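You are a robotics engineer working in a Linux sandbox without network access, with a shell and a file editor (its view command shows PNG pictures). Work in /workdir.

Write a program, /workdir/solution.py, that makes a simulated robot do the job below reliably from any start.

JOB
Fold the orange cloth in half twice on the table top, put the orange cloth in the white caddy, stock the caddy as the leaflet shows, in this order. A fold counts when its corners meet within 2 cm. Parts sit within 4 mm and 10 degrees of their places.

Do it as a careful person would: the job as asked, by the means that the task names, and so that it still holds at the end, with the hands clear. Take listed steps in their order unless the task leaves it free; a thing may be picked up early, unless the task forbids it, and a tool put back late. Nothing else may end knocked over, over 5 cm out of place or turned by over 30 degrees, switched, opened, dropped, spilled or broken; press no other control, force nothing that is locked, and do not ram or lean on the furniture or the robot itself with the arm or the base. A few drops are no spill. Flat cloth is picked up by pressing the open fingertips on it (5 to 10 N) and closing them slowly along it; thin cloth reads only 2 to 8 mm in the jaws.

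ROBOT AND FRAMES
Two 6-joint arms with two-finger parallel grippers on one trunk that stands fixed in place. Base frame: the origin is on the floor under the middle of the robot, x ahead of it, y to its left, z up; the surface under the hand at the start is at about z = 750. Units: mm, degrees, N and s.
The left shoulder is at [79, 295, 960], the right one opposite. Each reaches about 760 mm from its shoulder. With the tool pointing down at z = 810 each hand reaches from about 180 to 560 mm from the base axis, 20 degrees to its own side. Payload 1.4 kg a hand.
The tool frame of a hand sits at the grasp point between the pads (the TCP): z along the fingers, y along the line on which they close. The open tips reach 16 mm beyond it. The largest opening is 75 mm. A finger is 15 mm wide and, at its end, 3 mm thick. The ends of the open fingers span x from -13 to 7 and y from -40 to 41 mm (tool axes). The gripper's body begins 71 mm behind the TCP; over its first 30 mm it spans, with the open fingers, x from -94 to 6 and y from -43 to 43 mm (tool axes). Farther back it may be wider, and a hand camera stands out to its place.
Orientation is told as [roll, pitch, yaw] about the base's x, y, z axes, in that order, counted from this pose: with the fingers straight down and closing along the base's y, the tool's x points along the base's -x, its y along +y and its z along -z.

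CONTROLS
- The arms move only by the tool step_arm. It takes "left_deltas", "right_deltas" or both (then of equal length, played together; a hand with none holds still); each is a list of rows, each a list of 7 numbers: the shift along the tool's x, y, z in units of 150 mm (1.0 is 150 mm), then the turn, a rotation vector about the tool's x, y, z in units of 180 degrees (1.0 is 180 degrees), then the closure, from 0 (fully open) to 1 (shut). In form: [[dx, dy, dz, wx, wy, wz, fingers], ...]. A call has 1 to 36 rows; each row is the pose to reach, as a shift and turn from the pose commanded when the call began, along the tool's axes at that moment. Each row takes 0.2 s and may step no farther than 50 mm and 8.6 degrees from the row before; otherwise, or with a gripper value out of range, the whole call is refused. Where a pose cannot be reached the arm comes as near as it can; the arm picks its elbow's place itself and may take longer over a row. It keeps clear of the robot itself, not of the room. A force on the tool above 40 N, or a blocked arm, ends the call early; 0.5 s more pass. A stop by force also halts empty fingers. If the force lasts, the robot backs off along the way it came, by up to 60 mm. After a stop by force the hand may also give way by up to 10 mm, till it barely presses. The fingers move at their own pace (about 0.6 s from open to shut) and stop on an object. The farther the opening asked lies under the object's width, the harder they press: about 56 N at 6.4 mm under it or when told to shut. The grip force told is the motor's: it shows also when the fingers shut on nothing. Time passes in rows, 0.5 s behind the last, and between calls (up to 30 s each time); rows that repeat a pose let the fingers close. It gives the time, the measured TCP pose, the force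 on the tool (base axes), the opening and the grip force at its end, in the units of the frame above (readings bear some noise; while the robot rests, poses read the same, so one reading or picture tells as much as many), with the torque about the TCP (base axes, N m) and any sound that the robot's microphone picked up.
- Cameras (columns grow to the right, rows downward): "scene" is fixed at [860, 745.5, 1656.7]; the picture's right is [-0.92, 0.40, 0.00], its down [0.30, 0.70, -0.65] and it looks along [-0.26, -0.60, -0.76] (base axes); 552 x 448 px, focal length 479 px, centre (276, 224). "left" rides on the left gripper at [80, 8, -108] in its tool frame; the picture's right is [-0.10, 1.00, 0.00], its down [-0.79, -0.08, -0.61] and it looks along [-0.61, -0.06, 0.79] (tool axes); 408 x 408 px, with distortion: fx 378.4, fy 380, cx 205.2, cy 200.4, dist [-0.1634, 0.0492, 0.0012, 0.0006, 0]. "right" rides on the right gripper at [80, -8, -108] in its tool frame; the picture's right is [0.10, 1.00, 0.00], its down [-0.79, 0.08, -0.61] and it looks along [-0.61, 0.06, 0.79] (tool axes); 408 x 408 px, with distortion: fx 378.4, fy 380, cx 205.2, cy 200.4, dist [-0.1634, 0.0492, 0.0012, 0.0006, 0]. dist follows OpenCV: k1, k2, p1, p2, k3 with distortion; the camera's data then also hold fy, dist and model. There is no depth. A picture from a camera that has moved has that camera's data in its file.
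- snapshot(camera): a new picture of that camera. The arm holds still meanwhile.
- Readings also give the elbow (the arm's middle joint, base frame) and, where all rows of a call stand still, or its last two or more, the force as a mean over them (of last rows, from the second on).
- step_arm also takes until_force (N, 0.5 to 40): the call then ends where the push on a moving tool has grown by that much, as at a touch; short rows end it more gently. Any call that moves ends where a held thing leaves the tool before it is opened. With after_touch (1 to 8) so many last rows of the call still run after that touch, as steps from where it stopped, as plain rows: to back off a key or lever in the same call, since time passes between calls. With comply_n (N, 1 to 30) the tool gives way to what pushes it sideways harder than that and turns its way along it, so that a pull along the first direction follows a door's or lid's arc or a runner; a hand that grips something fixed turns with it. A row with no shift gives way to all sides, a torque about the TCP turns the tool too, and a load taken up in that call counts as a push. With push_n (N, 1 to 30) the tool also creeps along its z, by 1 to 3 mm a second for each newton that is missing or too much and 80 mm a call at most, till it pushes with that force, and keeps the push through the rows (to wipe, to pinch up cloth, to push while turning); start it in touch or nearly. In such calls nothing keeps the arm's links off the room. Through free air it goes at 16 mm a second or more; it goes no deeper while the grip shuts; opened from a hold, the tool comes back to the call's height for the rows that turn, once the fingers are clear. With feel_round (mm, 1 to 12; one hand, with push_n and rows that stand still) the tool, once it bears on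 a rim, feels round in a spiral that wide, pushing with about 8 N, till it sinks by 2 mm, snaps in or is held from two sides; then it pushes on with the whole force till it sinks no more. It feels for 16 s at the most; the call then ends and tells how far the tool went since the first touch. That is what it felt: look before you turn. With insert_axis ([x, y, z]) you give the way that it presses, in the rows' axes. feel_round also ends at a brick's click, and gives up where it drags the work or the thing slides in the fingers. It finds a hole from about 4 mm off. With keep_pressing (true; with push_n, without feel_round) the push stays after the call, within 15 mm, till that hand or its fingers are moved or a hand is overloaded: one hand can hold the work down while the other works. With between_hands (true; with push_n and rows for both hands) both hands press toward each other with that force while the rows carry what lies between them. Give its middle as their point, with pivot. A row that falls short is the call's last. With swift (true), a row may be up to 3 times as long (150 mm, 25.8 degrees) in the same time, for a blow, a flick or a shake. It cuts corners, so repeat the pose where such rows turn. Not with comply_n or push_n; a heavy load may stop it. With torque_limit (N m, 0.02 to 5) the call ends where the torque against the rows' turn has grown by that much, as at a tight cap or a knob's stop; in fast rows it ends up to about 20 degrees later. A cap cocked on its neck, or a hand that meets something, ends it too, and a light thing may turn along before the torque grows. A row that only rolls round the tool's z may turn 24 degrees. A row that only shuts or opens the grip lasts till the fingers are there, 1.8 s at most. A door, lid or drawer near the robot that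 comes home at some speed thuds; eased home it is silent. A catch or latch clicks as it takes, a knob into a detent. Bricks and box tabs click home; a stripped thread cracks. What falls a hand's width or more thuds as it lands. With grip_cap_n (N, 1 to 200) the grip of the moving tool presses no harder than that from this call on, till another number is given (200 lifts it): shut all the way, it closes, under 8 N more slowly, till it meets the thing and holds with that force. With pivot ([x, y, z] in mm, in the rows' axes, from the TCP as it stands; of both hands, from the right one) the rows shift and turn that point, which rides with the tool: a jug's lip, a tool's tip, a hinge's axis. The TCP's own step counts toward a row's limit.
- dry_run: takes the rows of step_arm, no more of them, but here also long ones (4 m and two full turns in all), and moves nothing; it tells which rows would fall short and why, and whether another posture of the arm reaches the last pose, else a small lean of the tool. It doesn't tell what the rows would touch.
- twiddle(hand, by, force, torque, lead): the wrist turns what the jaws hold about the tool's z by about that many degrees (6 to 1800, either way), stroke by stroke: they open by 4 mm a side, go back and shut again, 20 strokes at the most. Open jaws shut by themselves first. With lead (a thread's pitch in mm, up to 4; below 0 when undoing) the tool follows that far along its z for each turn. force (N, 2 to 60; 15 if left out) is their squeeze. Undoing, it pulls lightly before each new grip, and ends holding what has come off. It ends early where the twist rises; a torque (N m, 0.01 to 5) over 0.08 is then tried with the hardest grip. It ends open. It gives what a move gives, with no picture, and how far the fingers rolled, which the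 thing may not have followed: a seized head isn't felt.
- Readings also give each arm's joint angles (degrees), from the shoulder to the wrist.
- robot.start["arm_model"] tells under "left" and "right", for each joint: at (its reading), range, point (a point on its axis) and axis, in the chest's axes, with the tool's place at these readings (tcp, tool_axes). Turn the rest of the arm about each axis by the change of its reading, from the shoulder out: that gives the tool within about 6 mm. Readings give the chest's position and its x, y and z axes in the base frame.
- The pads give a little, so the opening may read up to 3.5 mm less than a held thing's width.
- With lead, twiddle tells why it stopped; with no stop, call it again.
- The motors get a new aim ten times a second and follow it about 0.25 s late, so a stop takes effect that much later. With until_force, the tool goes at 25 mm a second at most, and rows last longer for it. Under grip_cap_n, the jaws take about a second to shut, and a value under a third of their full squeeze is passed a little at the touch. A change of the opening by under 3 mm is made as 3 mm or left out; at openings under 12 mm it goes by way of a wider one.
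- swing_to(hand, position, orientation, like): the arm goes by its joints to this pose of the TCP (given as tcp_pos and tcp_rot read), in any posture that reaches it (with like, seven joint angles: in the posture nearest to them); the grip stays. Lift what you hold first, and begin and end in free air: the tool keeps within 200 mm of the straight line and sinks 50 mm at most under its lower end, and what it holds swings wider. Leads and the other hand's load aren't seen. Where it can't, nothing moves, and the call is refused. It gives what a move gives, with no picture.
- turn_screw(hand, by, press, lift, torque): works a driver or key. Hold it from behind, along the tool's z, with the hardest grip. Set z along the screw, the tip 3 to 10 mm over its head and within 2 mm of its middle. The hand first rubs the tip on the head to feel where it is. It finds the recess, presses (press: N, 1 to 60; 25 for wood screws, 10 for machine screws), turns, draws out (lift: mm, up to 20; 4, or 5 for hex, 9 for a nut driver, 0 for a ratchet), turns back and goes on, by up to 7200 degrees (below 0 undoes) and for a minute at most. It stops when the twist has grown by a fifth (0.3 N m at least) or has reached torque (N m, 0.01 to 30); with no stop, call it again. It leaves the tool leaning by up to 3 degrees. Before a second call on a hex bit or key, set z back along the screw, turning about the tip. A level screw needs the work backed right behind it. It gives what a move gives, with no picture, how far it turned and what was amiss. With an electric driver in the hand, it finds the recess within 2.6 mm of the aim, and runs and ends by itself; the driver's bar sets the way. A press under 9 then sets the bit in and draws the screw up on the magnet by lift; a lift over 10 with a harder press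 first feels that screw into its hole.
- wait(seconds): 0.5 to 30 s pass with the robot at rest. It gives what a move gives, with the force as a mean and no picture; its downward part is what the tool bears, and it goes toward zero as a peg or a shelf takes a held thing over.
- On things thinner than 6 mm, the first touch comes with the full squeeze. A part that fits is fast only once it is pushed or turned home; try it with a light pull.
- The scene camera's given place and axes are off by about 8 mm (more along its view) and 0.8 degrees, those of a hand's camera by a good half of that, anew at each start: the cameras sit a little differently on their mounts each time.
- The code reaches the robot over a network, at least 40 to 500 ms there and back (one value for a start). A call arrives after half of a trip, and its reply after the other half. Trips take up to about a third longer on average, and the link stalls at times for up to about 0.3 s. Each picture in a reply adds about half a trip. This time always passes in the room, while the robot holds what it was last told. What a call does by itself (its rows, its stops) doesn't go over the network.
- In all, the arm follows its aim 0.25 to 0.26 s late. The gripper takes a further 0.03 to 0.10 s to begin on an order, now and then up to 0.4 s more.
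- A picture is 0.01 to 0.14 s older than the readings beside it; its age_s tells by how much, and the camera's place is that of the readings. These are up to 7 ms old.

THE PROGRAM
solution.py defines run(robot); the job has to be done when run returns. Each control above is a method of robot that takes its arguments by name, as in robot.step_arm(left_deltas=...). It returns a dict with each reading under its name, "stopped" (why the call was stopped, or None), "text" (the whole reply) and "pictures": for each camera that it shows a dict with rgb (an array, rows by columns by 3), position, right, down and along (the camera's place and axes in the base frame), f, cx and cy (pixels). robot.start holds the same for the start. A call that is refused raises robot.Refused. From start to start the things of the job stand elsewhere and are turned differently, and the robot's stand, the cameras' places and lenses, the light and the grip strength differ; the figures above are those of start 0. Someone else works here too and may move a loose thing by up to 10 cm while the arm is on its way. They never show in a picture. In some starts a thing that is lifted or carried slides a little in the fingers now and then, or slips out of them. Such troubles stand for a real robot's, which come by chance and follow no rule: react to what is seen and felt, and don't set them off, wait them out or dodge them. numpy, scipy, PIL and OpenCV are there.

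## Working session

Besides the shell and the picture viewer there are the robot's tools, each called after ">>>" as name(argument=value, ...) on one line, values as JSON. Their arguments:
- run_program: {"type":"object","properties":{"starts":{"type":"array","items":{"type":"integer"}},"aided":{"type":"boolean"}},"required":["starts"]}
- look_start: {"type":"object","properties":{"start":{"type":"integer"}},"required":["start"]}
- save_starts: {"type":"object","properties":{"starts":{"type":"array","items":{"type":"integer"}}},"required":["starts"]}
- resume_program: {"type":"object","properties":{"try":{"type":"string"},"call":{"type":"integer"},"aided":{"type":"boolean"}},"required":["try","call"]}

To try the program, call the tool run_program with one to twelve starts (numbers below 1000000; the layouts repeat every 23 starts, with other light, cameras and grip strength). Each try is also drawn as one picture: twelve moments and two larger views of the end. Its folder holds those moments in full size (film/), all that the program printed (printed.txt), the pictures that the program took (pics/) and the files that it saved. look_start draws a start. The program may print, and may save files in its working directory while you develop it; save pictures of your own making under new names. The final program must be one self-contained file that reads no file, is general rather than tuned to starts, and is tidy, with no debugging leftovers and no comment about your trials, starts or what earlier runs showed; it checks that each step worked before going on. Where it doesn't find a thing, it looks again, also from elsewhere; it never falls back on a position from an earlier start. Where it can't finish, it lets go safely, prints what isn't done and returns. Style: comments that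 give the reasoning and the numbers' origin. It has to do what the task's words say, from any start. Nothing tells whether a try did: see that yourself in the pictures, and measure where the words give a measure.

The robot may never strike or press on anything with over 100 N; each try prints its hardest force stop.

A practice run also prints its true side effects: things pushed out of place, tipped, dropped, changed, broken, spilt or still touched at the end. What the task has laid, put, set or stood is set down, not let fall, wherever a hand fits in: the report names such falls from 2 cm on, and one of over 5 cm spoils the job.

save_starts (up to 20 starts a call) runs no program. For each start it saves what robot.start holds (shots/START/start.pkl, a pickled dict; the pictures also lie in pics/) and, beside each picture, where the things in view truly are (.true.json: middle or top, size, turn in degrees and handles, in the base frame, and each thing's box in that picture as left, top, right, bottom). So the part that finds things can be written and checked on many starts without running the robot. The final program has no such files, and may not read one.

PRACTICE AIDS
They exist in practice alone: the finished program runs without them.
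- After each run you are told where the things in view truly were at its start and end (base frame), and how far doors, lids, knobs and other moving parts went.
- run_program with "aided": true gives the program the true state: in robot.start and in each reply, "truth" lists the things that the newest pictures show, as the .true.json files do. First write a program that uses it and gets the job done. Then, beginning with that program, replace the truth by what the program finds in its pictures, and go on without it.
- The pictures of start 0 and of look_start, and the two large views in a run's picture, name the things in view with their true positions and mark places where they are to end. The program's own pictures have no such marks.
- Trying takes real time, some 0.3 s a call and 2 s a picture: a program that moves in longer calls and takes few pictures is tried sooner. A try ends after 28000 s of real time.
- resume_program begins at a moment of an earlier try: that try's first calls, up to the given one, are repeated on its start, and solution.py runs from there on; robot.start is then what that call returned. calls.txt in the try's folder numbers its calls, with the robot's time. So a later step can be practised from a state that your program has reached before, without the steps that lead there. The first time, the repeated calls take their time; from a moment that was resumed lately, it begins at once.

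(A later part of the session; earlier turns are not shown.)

>>> run_program(starts=[2772,2773,2774,2775,2776,2777,2778,2779,2780,2781])

```text
start 2772: the program ran to its end; ended at 515 s after 274 calls; force stops 0; side effects: none; picture: runs/081_start2772/film.png
truly, at the start (base frame, mm): orange cloth middle [522.0, 104.0, 754.0], its own corners [[524.0, 278.0, 754.0], [348.0, 103.0, 753.0], [532.0, -60.0, 753.0], [682.0, 95.0, 753.0]], 96% lying open; table top top [885.0, 37.0, 750.0], turned -45.0 degrees; white caddy top [723.0, 281.0, 754.0], turned -135.0 degrees; sealed blue spray middle [443.0, -92.0, 814.0], turned -132.0 degrees; small refill bottle middle [256.0, -65.0, 800.0], turned -27.0 degrees; small water bottle middle [372.0, -32.0, 800.0], turned -82.0 degrees; orange funnel middle [305.0, 60.0, 781.0], turned -44.0 degrees; neck brush middle [350.0, -137.0, 812.0], turned -45.0 degrees; bottle carton lid middle [569.0, -457.0, 878.0], turned to -0.0 degrees (shut 0.0, open 150.0); wiping cloth middle [429.0, -272.0, 760.0], its own corners [[439.0, -219.0, 753.0], [548.0, -248.0, 753.0], [481.0, -316.0, 760.0], [297.0, -264.0, 767.0]], 65% lying open; bottle carton middle [576.0, -449.0, 814.0], turned -45.0 degrees; kit board middle [331.0, -64.0, 769.0], turned -135.0 degrees
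truly, at the end (base frame, mm): orange cloth middle [719.0, 280.0, 767.0], its own corners [[720.0, 357.0, 762.0], [711.0, 367.0, 766.0], [713.0, 362.0, 773.0], [716.0, 359.0, 757.0]], 27% lying open; white caddy top [727.0, 277.0, 754.0], turned -135.0 degrees; sealed blue spray middle [883.0, 254.0, 812.0], turned -108.0 degrees; small refill bottle middle [849.0, 220.0, 798.0], turned 13.0 degrees; small water bottle middle [812.0, 184.0, 798.0], turned 36.0 degrees; orange funnel middle [772.0, 145.0, 785.0], turned -31.0 degrees; neck brush middle [741.0, 114.0, 810.0], turned -1.0 degrees; bottle carton lid middle [569.0, -457.0, 878.0], turned to -0.0 degrees (shut 0.0, open 150.0); wiping cloth middle [429.0, -272.0, 760.0], its own corners [[439.0, -219.0, 753.0], [548.0, -248.0, 753.0], [481.0, -316.0, 760.0], [297.0, -264.0, 767.0]], 65% lying open; bottle carton middle [576.0, -449.0, 814.0], turned -45.0 degrees
truly, parts that move: bottle carton lid turns from 0 (shut) to 150 (open) degrees: -0 at the start, -0 to -0 on the way, -0 at the end; black spray button slides from 0 (shut) to 6 (open) mm: -0 at the start, -0 to -0 on the way, -0 at the end; white spray button slides from 0 (shut) to 6 (open) mm: -0 at the start, -0 to -0 on the way, -0 at the end
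The job is done.

start 2773: the program ran to its end; ended at 493 s after 279 calls; force stops 0; side effects: none; picture: runs/081_start2773/film.png
truly, at the start (base frame, mm): orange cloth middle [431.0, 324.0, 754.0], its own corners [[313.0, 452.0, 754.0], [304.0, 204.0, 753.0], [550.0, 210.0, 753.0], [554.0, 426.0, 753.0]], 97% lying open; white caddy top [463.0, 610.0, 754.0], turned -90.0 degrees; sealed blue spray middle [443.0, 43.0, 814.0], turned -4.0 degrees; small refill bottle middle [372.0, 26.0, 800.0], turned 86.0 degrees; small water bottle middle [452.0, 207.0, 771.0], turned 172.0 degrees; orange funnel middle [518.0, 102.0, 787.0], turned -4.0 degrees; neck brush middle [512.0, 36.0, 812.0], turned -4.0 degrees; white caddy middle [491.0, 610.0, 768.0], turned -90.0 degrees; small funnel middle [625.0, 365.0, 784.0], turned 0.0 degrees; kit board middle [451.0, 79.0, 769.0], turned -94.0 degrees; sponge middle [630.0, 240.0, 766.0]
truly, at the end (base frame, mm): orange cloth middle [464.0, 553.0, 774.0], its own corners [[410.0, 506.0, 790.0], [409.0, 518.0, 786.0], [409.0, 515.0, 779.0], [413.0, 511.0, 801.0]], 24% lying open; white caddy top [465.0, 609.0, 754.0], turned -91.0 degrees; sealed blue spray middle [593.0, 702.0, 812.0], turned 84.0 degrees; small refill bottle middle [592.0, 654.0, 798.0], turned 175.0 degrees; small water bottle middle [591.0, 602.0, 798.0], turned 149.0 degrees; orange funnel middle [590.0, 546.0, 785.0], turned 156.0 degrees; neck brush middle [589.0, 502.0, 810.0], turned 83.0 degrees; white caddy middle [493.0, 609.0, 768.0], turned -91.0 degrees
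truly, parts that move: black spray button slides from 0 (shut) to 6 (open) mm: -0 at the start, -0 to -0 on the way, -0 at the end; white spray button slides from 0 (shut) to 6 (open) mm: -0 at the start, -0 to -0 on the way, -0 at the end; bottle carton lid turns from 0 (shut) to 150 (open) degrees: -0 at the start, -0 to -0 on the way, -0 at the end
The job is done.

start 2774: the program ran to its end; ended at 772 s after 376 calls; force stops 0; side effects: none; picture: runs/081_start2774/film.png
truly, at the start (base frame, mm): orange cloth middle [521.0, 100.0, 754.0], its own corners [[519.0, 275.0, 754.0], [348.0, 95.0, 753.0], [535.0, -63.0, 753.0], [681.0, 94.0, 753.0]], 98% lying open; white caddy top [723.0, 281.0, 754.0], turned -135.0 degrees; sealed blue spray middle [346.0, 117.0, 766.0], turned -29.0 degrees; small refill bottle middle [340.0, -6.0, 800.0], turned 72.0 degrees; small water bottle middle [247.0, -164.0, 768.0], turned -43.0 degrees; orange funnel middle [452.0, -83.0, 781.0], turned 141.0 degrees; neck brush middle [353.0, -138.0, 812.0], turned -45.0 degrees; bottle carton lid middle [569.0, -457.0, 878.0], turned to -0.0 degrees (shut 0.0, open 150.0); wiping cloth middle [429.0, -272.0, 760.0], its own corners [[439.0, -219.0, 753.0], [548.0, -249.0, 753.0], [480.0, -316.0, 760.0], [297.0, -264.0, 767.0]], 65% lying open; kit board middle [334.0, -65.0, 769.0], turned -135.0 degrees; bottle carton middle [576.0, -449.0, 814.0], turned -45.0 degrees; sponge middle [580.0, -99.0, 766.0]
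truly, at the end (base frame, mm): orange cloth middle [716.0, 282.0, 767.0], its own corners [[717.0, 360.0, 763.0], [717.0, 364.0, 768.0], [710.0, 361.0, 773.0], [715.0, 363.0, 757.0]], 26% lying open; white caddy top [725.0, 278.0, 754.0], turned -136.0 degrees; sealed blue spray middle [882.0, 254.0, 812.0], turned -59.0 degrees; small refill bottle middle [846.0, 220.0, 798.0], turned 120.0 degrees; small water bottle middle [809.0, 184.0, 798.0], turned -83.0 degrees; orange funnel middle [768.0, 146.0, 785.0], turned 150.0 degrees; neck brush middle [737.0, 115.0, 810.0], turned -3.0 degrees; bottle carton lid middle [569.0, -457.0, 878.0], turned to -0.0 degrees (shut 0.0, open 150.0); wiping cloth middle [429.0, -272.0, 760.0], its own corners [[439.0, -219.0, 753.0], [548.0, -249.0, 753.0], [480.0, -316.0, 760.0], [297.0, -264.0, 767.0]], 65% lying open; bottle carton middle [576.0, -449.0, 814.0], turned -45.0 degrees
truly, parts that move: bottle carton lid turns from 0 (shut) to 150 (open) degrees: -0 at the start, -0 to -0 on the way, -0 at the end; black spray button slides from 0 (shut) to 6 (open) mm: -0 at the start, -0 to -0 on the way, -0 at the end; white spray button slides from 0 (shut) to 6 (open) mm: -0 at the start, -0 to -0 on the way, -0 at the end
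The job is done.

start 2775: the program ran to its end; ended at 891 s after 421 calls; force stops 0; side effects: none; picture: runs/081_start2775/film.png
truly, at the start (base frame, mm): orange cloth middle [513.0, 37.0, 754.0], its own corners [[523.0, 211.0, 754.0], [339.0, 45.0, 753.0], [515.0, -127.0, 753.0], [672.0, 20.0, 753.0]], 98% lying open; table top top [885.0, -34.0, 750.0], turned -45.0 degrees; sealed blue spray middle [279.0, -257.0, 766.0], turned -44.0 degrees; small refill bottle middle [359.0, 20.0, 771.0], turned -39.0 degrees; small water bottle middle [221.0, -197.0, 768.0], turned 139.0 degrees; orange funnel middle [413.0, -158.0, 787.0], turned -40.0 degrees; neck brush middle [371.0, -208.0, 812.0], turned -40.0 degrees; wiping cloth middle [429.0, -343.0, 760.0], its own corners [[440.0, -290.0, 753.0], [548.0, -319.0, 753.0], [481.0, -387.0, 760.0], [297.0, -335.0, 767.0]], 65% lying open; bottle carton lid middle [569.0, -527.0, 878.0], turned to -0.0 degrees (shut 0.0, open 150.0); kit board middle [345.0, -138.0, 769.0], turned -130.0 degrees; bottle carton middle [576.0, -519.0, 814.0], turned -45.0 degrees
truly, at the end (base frame, mm): orange cloth middle [715.0, 226.0, 767.0], its own corners [[714.0, 300.0, 762.0], [708.0, 312.0, 765.0], [708.0, 310.0, 772.0], [715.0, 302.0, 757.0]], 28% lying open; table top top [885.0, -34.0, 750.0], turned -45.0 degrees; white caddy top [728.0, 219.0, 754.0], turned -134.0 degrees; sealed blue spray middle [885.0, 199.0, 812.0], turned -178.0 degrees; small refill bottle middle [851.0, 165.0, 798.0], turned 164.0 degrees; small water bottle middle [816.0, 129.0, 798.0], turned -131.0 degrees; orange funnel middle [777.0, 87.0, 785.0], turned 22.0 degrees; neck brush middle [746.0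, 56.0, 810.0], turned 103.0 degrees; wiping cloth middle [429.0, -343.0, 760.0], its own corners [[440.0, -290.0, 753.0], [548.0, -319.0, 753.0], [481.0, -387.0, 760.0], [297.0, -335.0, 767.0]], 65% lying open; bottle carton lid middle [569.0, -527.0, 878.0], turned to -0.0 degrees (shut 0.0, open 150.0); bottle carton middle [576.0, -519.0, 814.0], turned -45.0 degrees; kit board middle [347.0, -139.0, 769.0], turned -129.0 degrees
truly, parts that move: bottle carton lid turns from 0 (shut) to 150 (open) degrees: -0 at the start, -0 to -0 on the way, -0 at the end; black spray button slides from 0 (shut) to 6 (open) mm: -0 at the start, -0 to -0 on the way, -0 at the end; white spray button slides from 0 (shut) to 6 (open) mm: -0 at the start, -0 to -0 on the way, -0 at the end
Trouble: no hand can take the spray and set it down
The job is done.

start 2776: the program ran to its end; ended at 631 s after 308 calls; force stops 0; side effects: none; picture: runs/081_start2776/film.png
truly, at the start (base frame, mm): orange cloth middle [487.0, -78.0, 754.0], its own corners [[488.0, 96.0, 754.0], [312.0, -79.0, 753.0], [496.0, -243.0, 753.0], [647.0, -88.0, 753.0]], 99% lying open; table top top [850.0, -140.0, 750.0], turned -45.0 degrees; white caddy top [688.0, 104.0, 754.0], turned -135.0 degrees; sealed blue spray middle [280.0, -300.0, 814.0], turned 26.0 degrees; small refill bottle middle [399.0, -157.0, 771.0], turned -50.0 degrees; small water bottle middle [271.0, -150.0, 800.0], turned 146.0 degrees; orange funnel middle [370.0, -274.0, 787.0], turned -48.0 degrees; neck brush middle [322.0, -318.0, 812.0], turned -48.0 degrees; kit board middle [306.0, -244.0, 769.0], turned -138.0 degrees; wiping cloth middle [394.0, -449.0, 760.0], its own corners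 [[404.0, -396.0, 753.0], [512.0, -425.0, 753.0], [445.0, -493.0, 760.0], [262.0, -441.0, 767.0]], 65% lying open; sponge middle [544.0, -276.0, 766.0]; label middle [599.0, -439.0, 751.0], turned -45.0 degrees; label middle [623.0, -415.0, 751.0], turned -45.0 degrees; bottle carton lid middle [533.0, -634.0, 878.0], turned to -0.0 degrees (shut 0.0, open 150.0); small funnel middle [629.0, -184.0, 784.0], turned -45.0 degrees; label backing card middle [629.0, -445.0, 750.0], turned -45.0 degrees
truly, at the end (base frame, mm): orange cloth middle [692.0, 112.0, 768.0], its own corners [[690.0, 187.0, 762.0], [686.0, 196.0, 768.0], [696.0, 196.0, 773.0], [689.0, 188.0, 757.0]], 25% lying open; white caddy top [691.0, 97.0, 754.0], turned -138.0 degrees; sealed blue spray middle [847.0, 67.0, 812.0], turned 113.0 degrees; small refill bottle middle [811.0, 34.0, 798.0], turned -124.0 degrees; small water bottle middle [772.0, 1.0, 798.0], turned -2.0 degrees; orange funnel middle [732.0, -36.0, 785.0], turned 135.0 degrees; neck brush middle [699.0, -67.0, 810.0], turned -6.0 degrees; wiping cloth middle [394.0, -449.0, 760.0], its own corners [[404.0, -396.0, 753.0], [512.0, -425.0, 753.0], [445.0, -493.0, 760.0], [262.0, -441.0, 767.0]], 65% lying open; kit board middle [308.0, -245.0, 769.0], turned -137.0 degrees; bottle carton lid middle [533.0, -634.0, 878.0], turned to -0.0 degrees (shut 0.0, open 150.0); bottle carton middle [541.0, -626.0, 814.0], turned -45.0 degrees; sponge middle [544.0, -276.0, 766.0]
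truly, parts that move: bottle carton lid turns from 0 (shut) to 150 (open) degrees: -0 at the start, -0 to -0 on the way, -0 at the end; black spray button slides from 0 (shut) to 6 (open) mm: -0 at the start, -0 to -0 on the way, -0 at the end; white spray button slides from 0 (shut) to 6 (open) mm: -0 at the start, -0 to -0 on the way, -0 at the end
Trouble: no hand can take the spray and set it down
The job is done.

start 2777: the program ran to its end; ended at 497 s after 290 calls; force stops 0; side effects: none; picture: runs/081_start2777/film.png
truly, at the start (base frame, mm): orange cloth middle [498.0, -82.0, 754.0], its own corners [[375.0, 41.0, 754.0], [376.0, -207.0, 753.0], [621.0, -190.0, 753.0], [616.0, 25.0, 753.0]], 97% lying open; white caddy top [513.0, 210.0, 754.0], turned -90.0 degrees; sealed blue spray middle [402.0, -267.0, 814.0], turned -135.0 degrees; small refill bottle middle [467.0, -237.0, 800.0], turned 64.0 degrees; small water bottle middle [417.0, -352.0, 800.0], turned -4.0 degrees; orange funnel middle [531.0, -246.0, 787.0], turned 12.0 degrees; neck brush middle [545.0, -311.0, 812.0], turned 12.0 degrees; white caddy middle [541.0, 210.0, 768.0], turned -90.0 degrees; kit board middle [474.0, -287.0, 769.0], turned -78.0 degrees
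truly, at the end (base frame, mm): orange cloth middle [510.0, 227.0, 769.0], its own corners [[459.0, 276.0, 761.0], [437.0, 284.0, 764.0], [447.0, 286.0, 770.0], [457.0, 272.0, 757.0]], 28% lying open; white caddy top [518.0, 206.0, 754.0], turned -92.0 degrees; sealed blue spray middle [647.0, 297.0, 812.0], turned -24.0 degrees; small refill bottle middle [644.0, 248.0, 798.0], turned 151.0 degrees; small water bottle middle [643.0, 197.0, 798.0], turned 85.0 degrees; orange funnel middle [641.0, 141.0, 785.0], turned 38.0 degrees; neck brush middle [640.0, 97.0, 810.0], turned 100.0 degrees; kit board middle [475.0, -287.0, 769.0], turned -78.0 degrees
truly, parts that move: black spray button slides from 0 (shut) to 6 (open) mm: -0 at the start, -0 to -0 on the way, -0 at the end; bottle carton lid turns from 0 (shut) to 150 (open) degrees: -0 at the start, -0 to -0 on the way, -0 at the end; white spray button slides from 0 (shut) to 6 (open) mm: -0 at the start, -0 to -0 on the way, -0 at the end
The job is done.

start 2778: the program ran to its end; ended at 564 s after 310 calls; force stops 0; side effects: none; picture: runs/081_start2778/film.png
truly, at the start (base frame, mm): orange cloth middle [474.0, 5.0, 754.0], its own corners [[467.0, 179.0, 754.0], [300.0, -5.0, 753.0], [492.0, -158.0, 753.0], [634.0, 4.0, 753.0]], 98% lying open; white caddy top [688.0, 175.0, 754.0], turned -135.0 degrees; sealed blue spray middle [272.0, -198.0, 814.0], turned -25.0 degrees; small refill bottle middle [282.0, -72.0, 800.0], turned 171.0 degrees; small water bottle middle [244.0, -124.0, 800.0], turned 50.0 degrees; orange funnel middle [424.0, -204.0, 781.0], turned -110.0 degrees; neck brush middle [291.0, -240.0, 812.0], turned -53.0 degrees; wiping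 cloth middle [394.0, -378.0, 760.0], its own corners [[404.0, -325.0, 753.0], [512.0, -355.0, 753.0], [445.0, -422.0, 760.0], [262.0, -370.0, 767.0]], 65% lying open; bottle carton lid middle [533.0, -563.0, 878.0], turned to -0.0 degrees (shut 0.0, open 150.0); bottle carton middle [541.0, -555.0, 814.0], turned -45.0 degrees; kit board middle [283.0, -166.0, 769.0], turned -143.0 degrees; small funnel middle [629.0, -113.0, 784.0], turned -45.0 degrees; sponge middle [544.0, -205.0, 766.0]
truly, at the end (base frame, mm): orange cloth middle [703.0, 173.0, 769.0], its own corners [[702.0, 245.0, 761.0], [696.0, 258.0, 765.0], [707.0, 256.0, 770.0], [691.0, 247.0, 757.0]], 26% lying open; white caddy top [691.0, 159.0, 754.0], turned -139.0 degrees; sealed blue spray middle [847.0, 127.0, 812.0], turned 36.0 degrees; small refill bottle middle [810.0, 95.0, 798.0], turned -91.0 degrees; small water bottle middle [772.0, 61.0, 798.0], turned -137.0 degrees; orange funnel middle [730.0, 24.0, 785.0], turned 106.0 degrees; neck brush middle [697.0, -4.0, 810.0], turned -11.0 degrees; wiping cloth middle [394.0, -378.0, 760.0], its own corners [[404.0, -325.0, 753.0], [512.0, -355.0, 753.0], [445.0, -422.0, 760.0], [262.0, -370.0, 767.0]], 65% lying open; bottle carton lid middle [533.0, -563.0, 878.0], turned to -0.0 degrees (shut 0.0, open 150.0); kit board middle [285.0, -165.0, 769.0], turned -142.0 degrees; bottle carton middle [541.0, -555.0, 814.0], turned -45.0 degrees
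truly, parts that move: bottle carton lid turns from 0 (shut) to 150 (open) degrees: -0 at the start, -0 to -0 on the way, -0 at the end; black spray button slides from 0 (shut) to 6 (open) mm: -0 at the start, -0 to -0 on the way, -0 at the end; white spray button slides from 0 (shut) to 6 (open) mm: -0 at the start, -0 to -0 on the way, -0 at the end
The job is done.

start 2779: the program ran to its end; ended at 615 s after 348 calls; force stops 0; side effects: none; picture: runs/081_start2779/film.png
truly, at the start (base frame, mm): orange cloth middle [499.0, -45.0, 754.0], its own corners [[507.0, 129.0, 754.0], [324.0, -39.0, 753.0], [502.0, -210.0, 753.0], [658.0, -61.0, 753.0]], 98% lying open; table top top [885.0, -105.0, 750.0], turned -45.0 degrees; white caddy top [723.0, 139.0, 754.0], turned -135.0 degrees; sealed blue spray middle [342.0, -245.0, 814.0], turned 96.0 degrees; small refill bottle middle [280.0, -201.0, 800.0], turned -169.0 degrees; small water bottle middle [304.0, -123.0, 800.0], turned 76.0 degrees; orange funnel middle [376.0, -161.0, 787.0], turned -3.0 degrees; neck brush middle [375.0, -286.0, 812.0], turned -42.0 degrees; kit board middle [353.0, -214.0, 769.0], turned -132.0 degrees; wiping cloth middle [429.0, -414.0, 760.0], its own corners [[439.0, -360.0, 753.0], [548.0, -390.0, 753.0], [480.0, -458.0, 760.0], [297.0, -405.0, 767.0]], 65% lying open; sponge middle [580.0, -240.0, 766.0]; small funnel middle [665.0, -148.0, 784.0], turned -45.0 degrees; label middle [635.0, -404.0, 751.0], turned -45.0 degrees; black spray button middle [740.0, -243.0, 863.0], slid to -0.0 (shut 0.0, open 6.0); label middle [659.0, -380.0, 751.0], turned -45.0 degrees
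truly, at the end (base frame, mm): orange cloth middle [726.0, 159.0, 768.0], its own corners [[718.0, 230.0, 762.0], [715.0, 246.0, 766.0], [717.0, 244.0, 772.0], [720.0, 232.0, 757.0]], 26% lying open; table top top [885.0, -105.0, 750.0], turned -45.0 degrees; white caddy top [729.0, 154.0, 754.0], turned -134.0 degrees; sealed blue spray middle [887.0, 133.0, 812.0], turned -121.0 degrees; small refill bottle middle [853.0, 98.0, 798.0], turned 30.0 degrees; small water bottle middle [817.0, 63.0, 798.0], turned -24.0 degrees; orange funnel middle [778.0, 22.0, 785.0], turned 177.0 degrees; neck brush middle [746.0, -9.0, 810.0], turned 3.0 degrees; wiping cloth middle [429.0, -414.0, 760.0], its own corners [[439.0, -360.0, 753.0], [548.0, -390.0, 753.0], [480.0, -458.0, 760.0], [297.0, -405.0, 767.0]], 65% lying open; kit board middle [353.0, -214.0, 769.0], turned -132.0 degrees; bottle carton lid middle [569.0, -598.0, 878.0], turned to -0.0 degrees (shut 0.0, open 150.0); bottle carton middle [576.0, -590.0, 814.0], turned -45.0 degrees
truly, parts that move: black spray button slides from 0 (shut) to 6 (open) mm: -0 at the start, -0 to -0 on the way, -0 at the end; bottle carton lid turns from 0 (shut) to 150 (open) degrees: -0 at the start, -0 to -0 on the way, -0 at the end; white spray button slides from 0 (shut) to 6 (open) mm: -0 at the start, -0 to -0 on the way, -0 at the end
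The job is done.

start 2780: the program ran to its end; ended at 1007 s after 596 calls; force stops 0; side effects: none; picture: runs/081_start2780/film.png
truly, at the start (base frame, mm): orange cloth middle [432.0, 321.0, 754.0], its own corners [[313.0, 448.0, 754.0], [306.0, 200.0, 753.0], [552.0, 209.0, 753.0], [554.0, 424.0, 753.0]], 98% lying open; white caddy top [463.0, 610.0, 754.0], turned -90.0 degrees; sealed blue spray middle [426.0, 20.0, 814.0], turned -103.0 degrees; small refill bottle middle [407.0, 204.0, 771.0], turned -168.0 degrees; small water bottle middle [345.0, 113.0, 800.0], turned 118.0 degrees; orange funnel middle [495.0, 113.0, 787.0], turned 9.0 degrees; neck brush middle [505.0, 48.0, 812.0], turned 9.0 degrees; white caddy middle [491.0, 610.0, 768.0], turned -90.0 degrees; small funnel middle [625.0, 365.0, 784.0], turned 0.0 degrees; kit board middle [435.0, 75.0, 769.0], turned -81.0 degrees; sponge middle [630.0, 240.0, 766.0]
truly, at the end (base frame, mm): orange cloth middle [465.0, 638.0, 773.0], its own corners [[404.0, 677.0, 780.0], [403.0, 679.0, 786.0], [409.0, 675.0, 792.0], [408.0, 678.0, 767.0]], 25% lying open; white caddy top [469.0, 606.0, 754.0], turned -92.0 degrees; sealed blue spray middle [597.0, 698.0, 812.0], turned -167.0 degrees; small refill bottle middle [597.0, 649.0, 798.0], turned -50.0 degrees; small water bottle middle [595.0, 598.0, 798.0], turned -172.0 degrees; orange funnel middle [592.0, 542.0, 785.0], turned 35.0 degrees; neck brush middle [591.0, 498.0, 810.0], turned 97.0 degrees; white caddy middle [497.0, 605.0, 768.0], turned -92.0 degrees
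truly, parts that move: black spray button slides from 0 (shut) to 6 (open) mm: -0 at the start, -0 to -0 on the way, -0 at the end; bottle carton lid turns from 0 (shut) to 150 (open) degrees: -0 at the start, -0 to -0 on the way, -0 at the end
Trouble: the spray does not enter its hole
Trouble: the spray does not enter its hole
Trouble: the spray does not enter its hole
Trouble: the spray does not enter its hole
Trouble: the spray does not enter its hole
Trouble: the spray does not enter its hole
The job is done.

start 2781: the program ran to its end; ended at 557 s after 293 calls; force stops 0; side effects: none; picture: runs/081_start2781/film.png
truly, at the start (base frame, mm): orange cloth middle [438.0, 331.0, 754.0], its own corners [[331.0, 468.0, 754.0], [302.0, 222.0, 753.0], [547.0, 208.0, 753.0], [569.0, 423.0, 753.0]], 98% lying open; table top top [750.0, 552.0, 750.0], turned 0.0 degrees; white caddy top [463.0, 610.0, 754.0], turned -90.0 degrees; sealed blue spray middle [409.0, 36.0, 814.0], turned -172.0 degrees; small refill bottle middle [349.0, -34.0, 768.0], turned -6.0 degrees; small water bottle middle [334.0, 119.0, 800.0], turned 136.0 degrees; orange funnel middle [409.0, 130.0, 787.0], turned -18.0 degrees; neck brush middle [480.0, 51.0, 812.0], turned -1.0 degrees; kit board middle [415.0, 90.0, 769.0], turned -91.0 degrees; white caddy middle [491.0, 610.0, 768.0], turned -90.0 degrees; small funnel middle [625.0, 365.0, 784.0], turned 0.0 degrees
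truly, at the end (base frame, mm): orange cloth middle [459.0, 611.0, 769.0], its own corners [[402.0, 667.0, 762.0], [399.0, 669.0, 767.0], [400.0, 662.0, 774.0], [407.0, 667.0, 757.0]], 24% lying open; table top top [750.0, 552.0, 750.0], turned 0.0 degrees; white caddy top [467.0, 600.0, 754.0], turned -92.0 degrees; sealed blue spray middle [596.0, 692.0, 812.0], turned -75.0 degrees; small refill bottle middle [594.0, 643.0, 798.0], turned -119.0 degrees; small water bottle middle [592.0, 592.0, 798.0], turned -115.0 degrees; orange funnel middle [590.0, 536.0, 785.0], turned 70.0 degrees; neck brush middle [590.0, 492.0, 810.0], turned 88.0 degrees; white caddy middle [495.0, 599.0, 768.0], turned -92.0 degrees
truly, parts that move: black spray button slides from 0 (shut) to 6 (open) mm: -0 at the start, -0 to -0 on the way, -0 at the end; white spray button slides from 0 (shut) to 6 (open) mm: -0 at the start, -0 to -0 on the way, -0 at the end; bottle carton lid turns from 0 (shut) to 150 (open) degrees: -0 at the start, -0 to -0 on the way, -0 at the end
The job is done.
```

```bash
cd /workdir; cmp solution.py tmp/tidy081.py && echo same; wc -l solution.py; ls runs/081_start2773 runs/081_start2780; cat runs/081_start2773/printed.txt | tail -20; echo ----; cat runs/081_start2780/printed.txt | tail -30
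```

```text
same
2850 solution.py
runs/081_start2773:
calls.txt
film
film.png
pics
printed.txt
solution.py

runs/081_start2780:
calls.txt
film
film.png
pics
printed.txt
solution.py
The job is done.
----
Trouble: the spray does not enter its hole
Trouble: the spray does not enter its hole
Trouble: the spray does not enter its hole
Trouble: the spray does not enter its hole
Trouble: the spray does not enter its hole
Trouble: the spray does not enter its hole
The job is done.
```

View /workdir/runs/081_start2773/film.png

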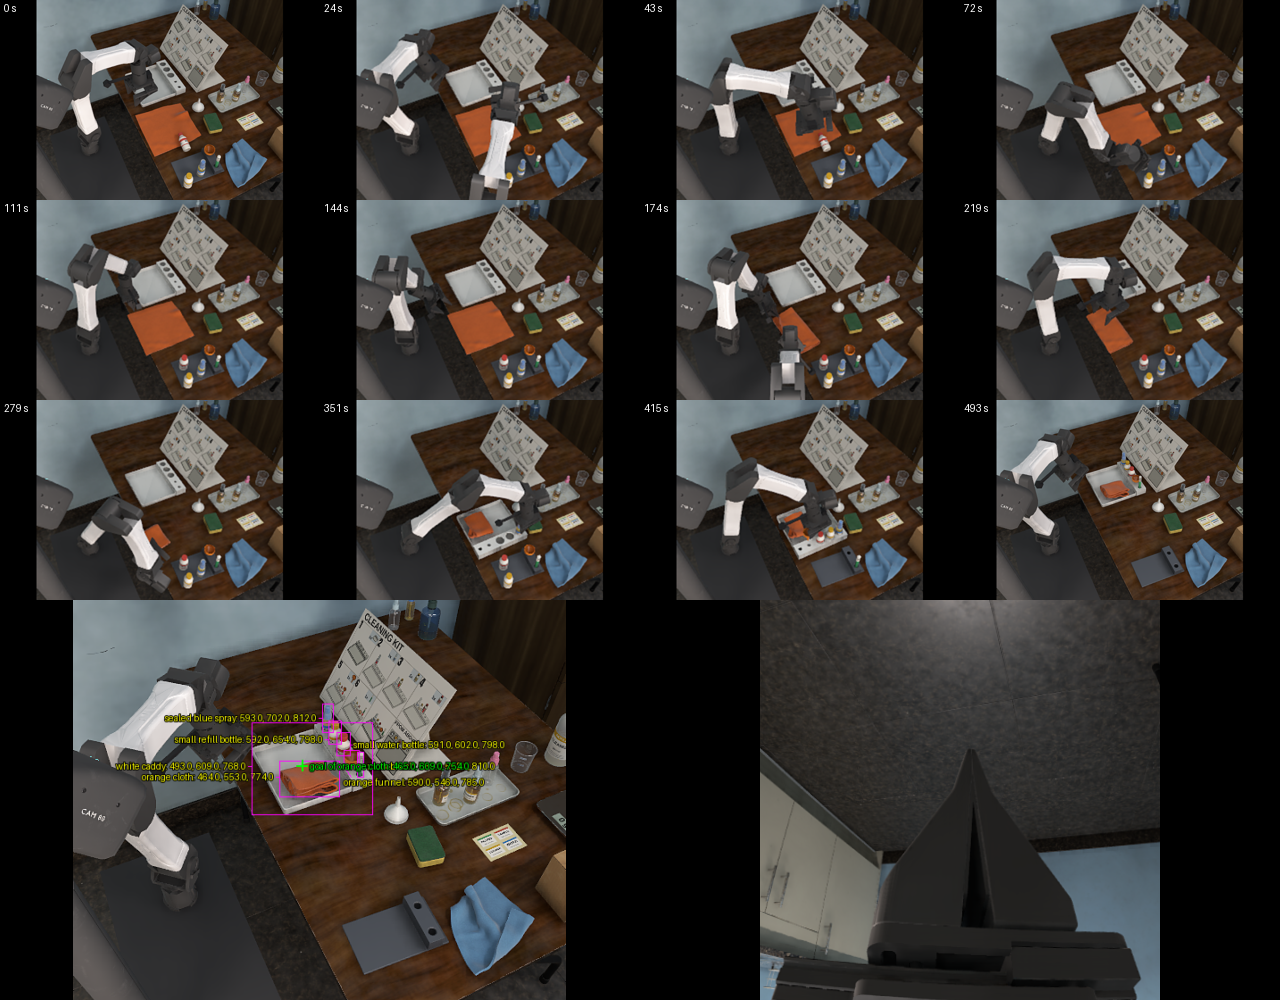

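View /workdir/runs/081_start2780/film.png

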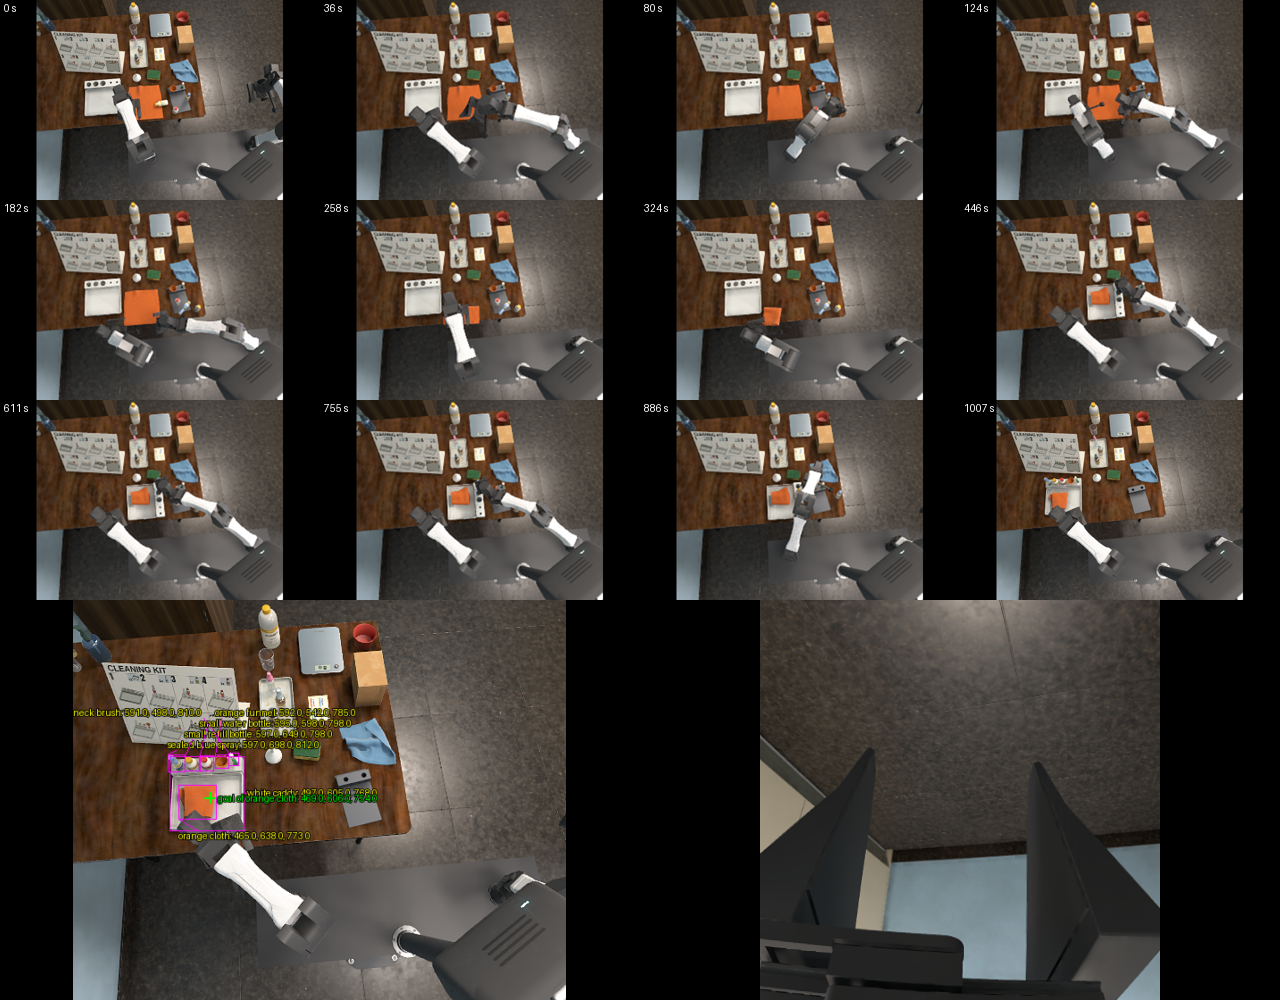

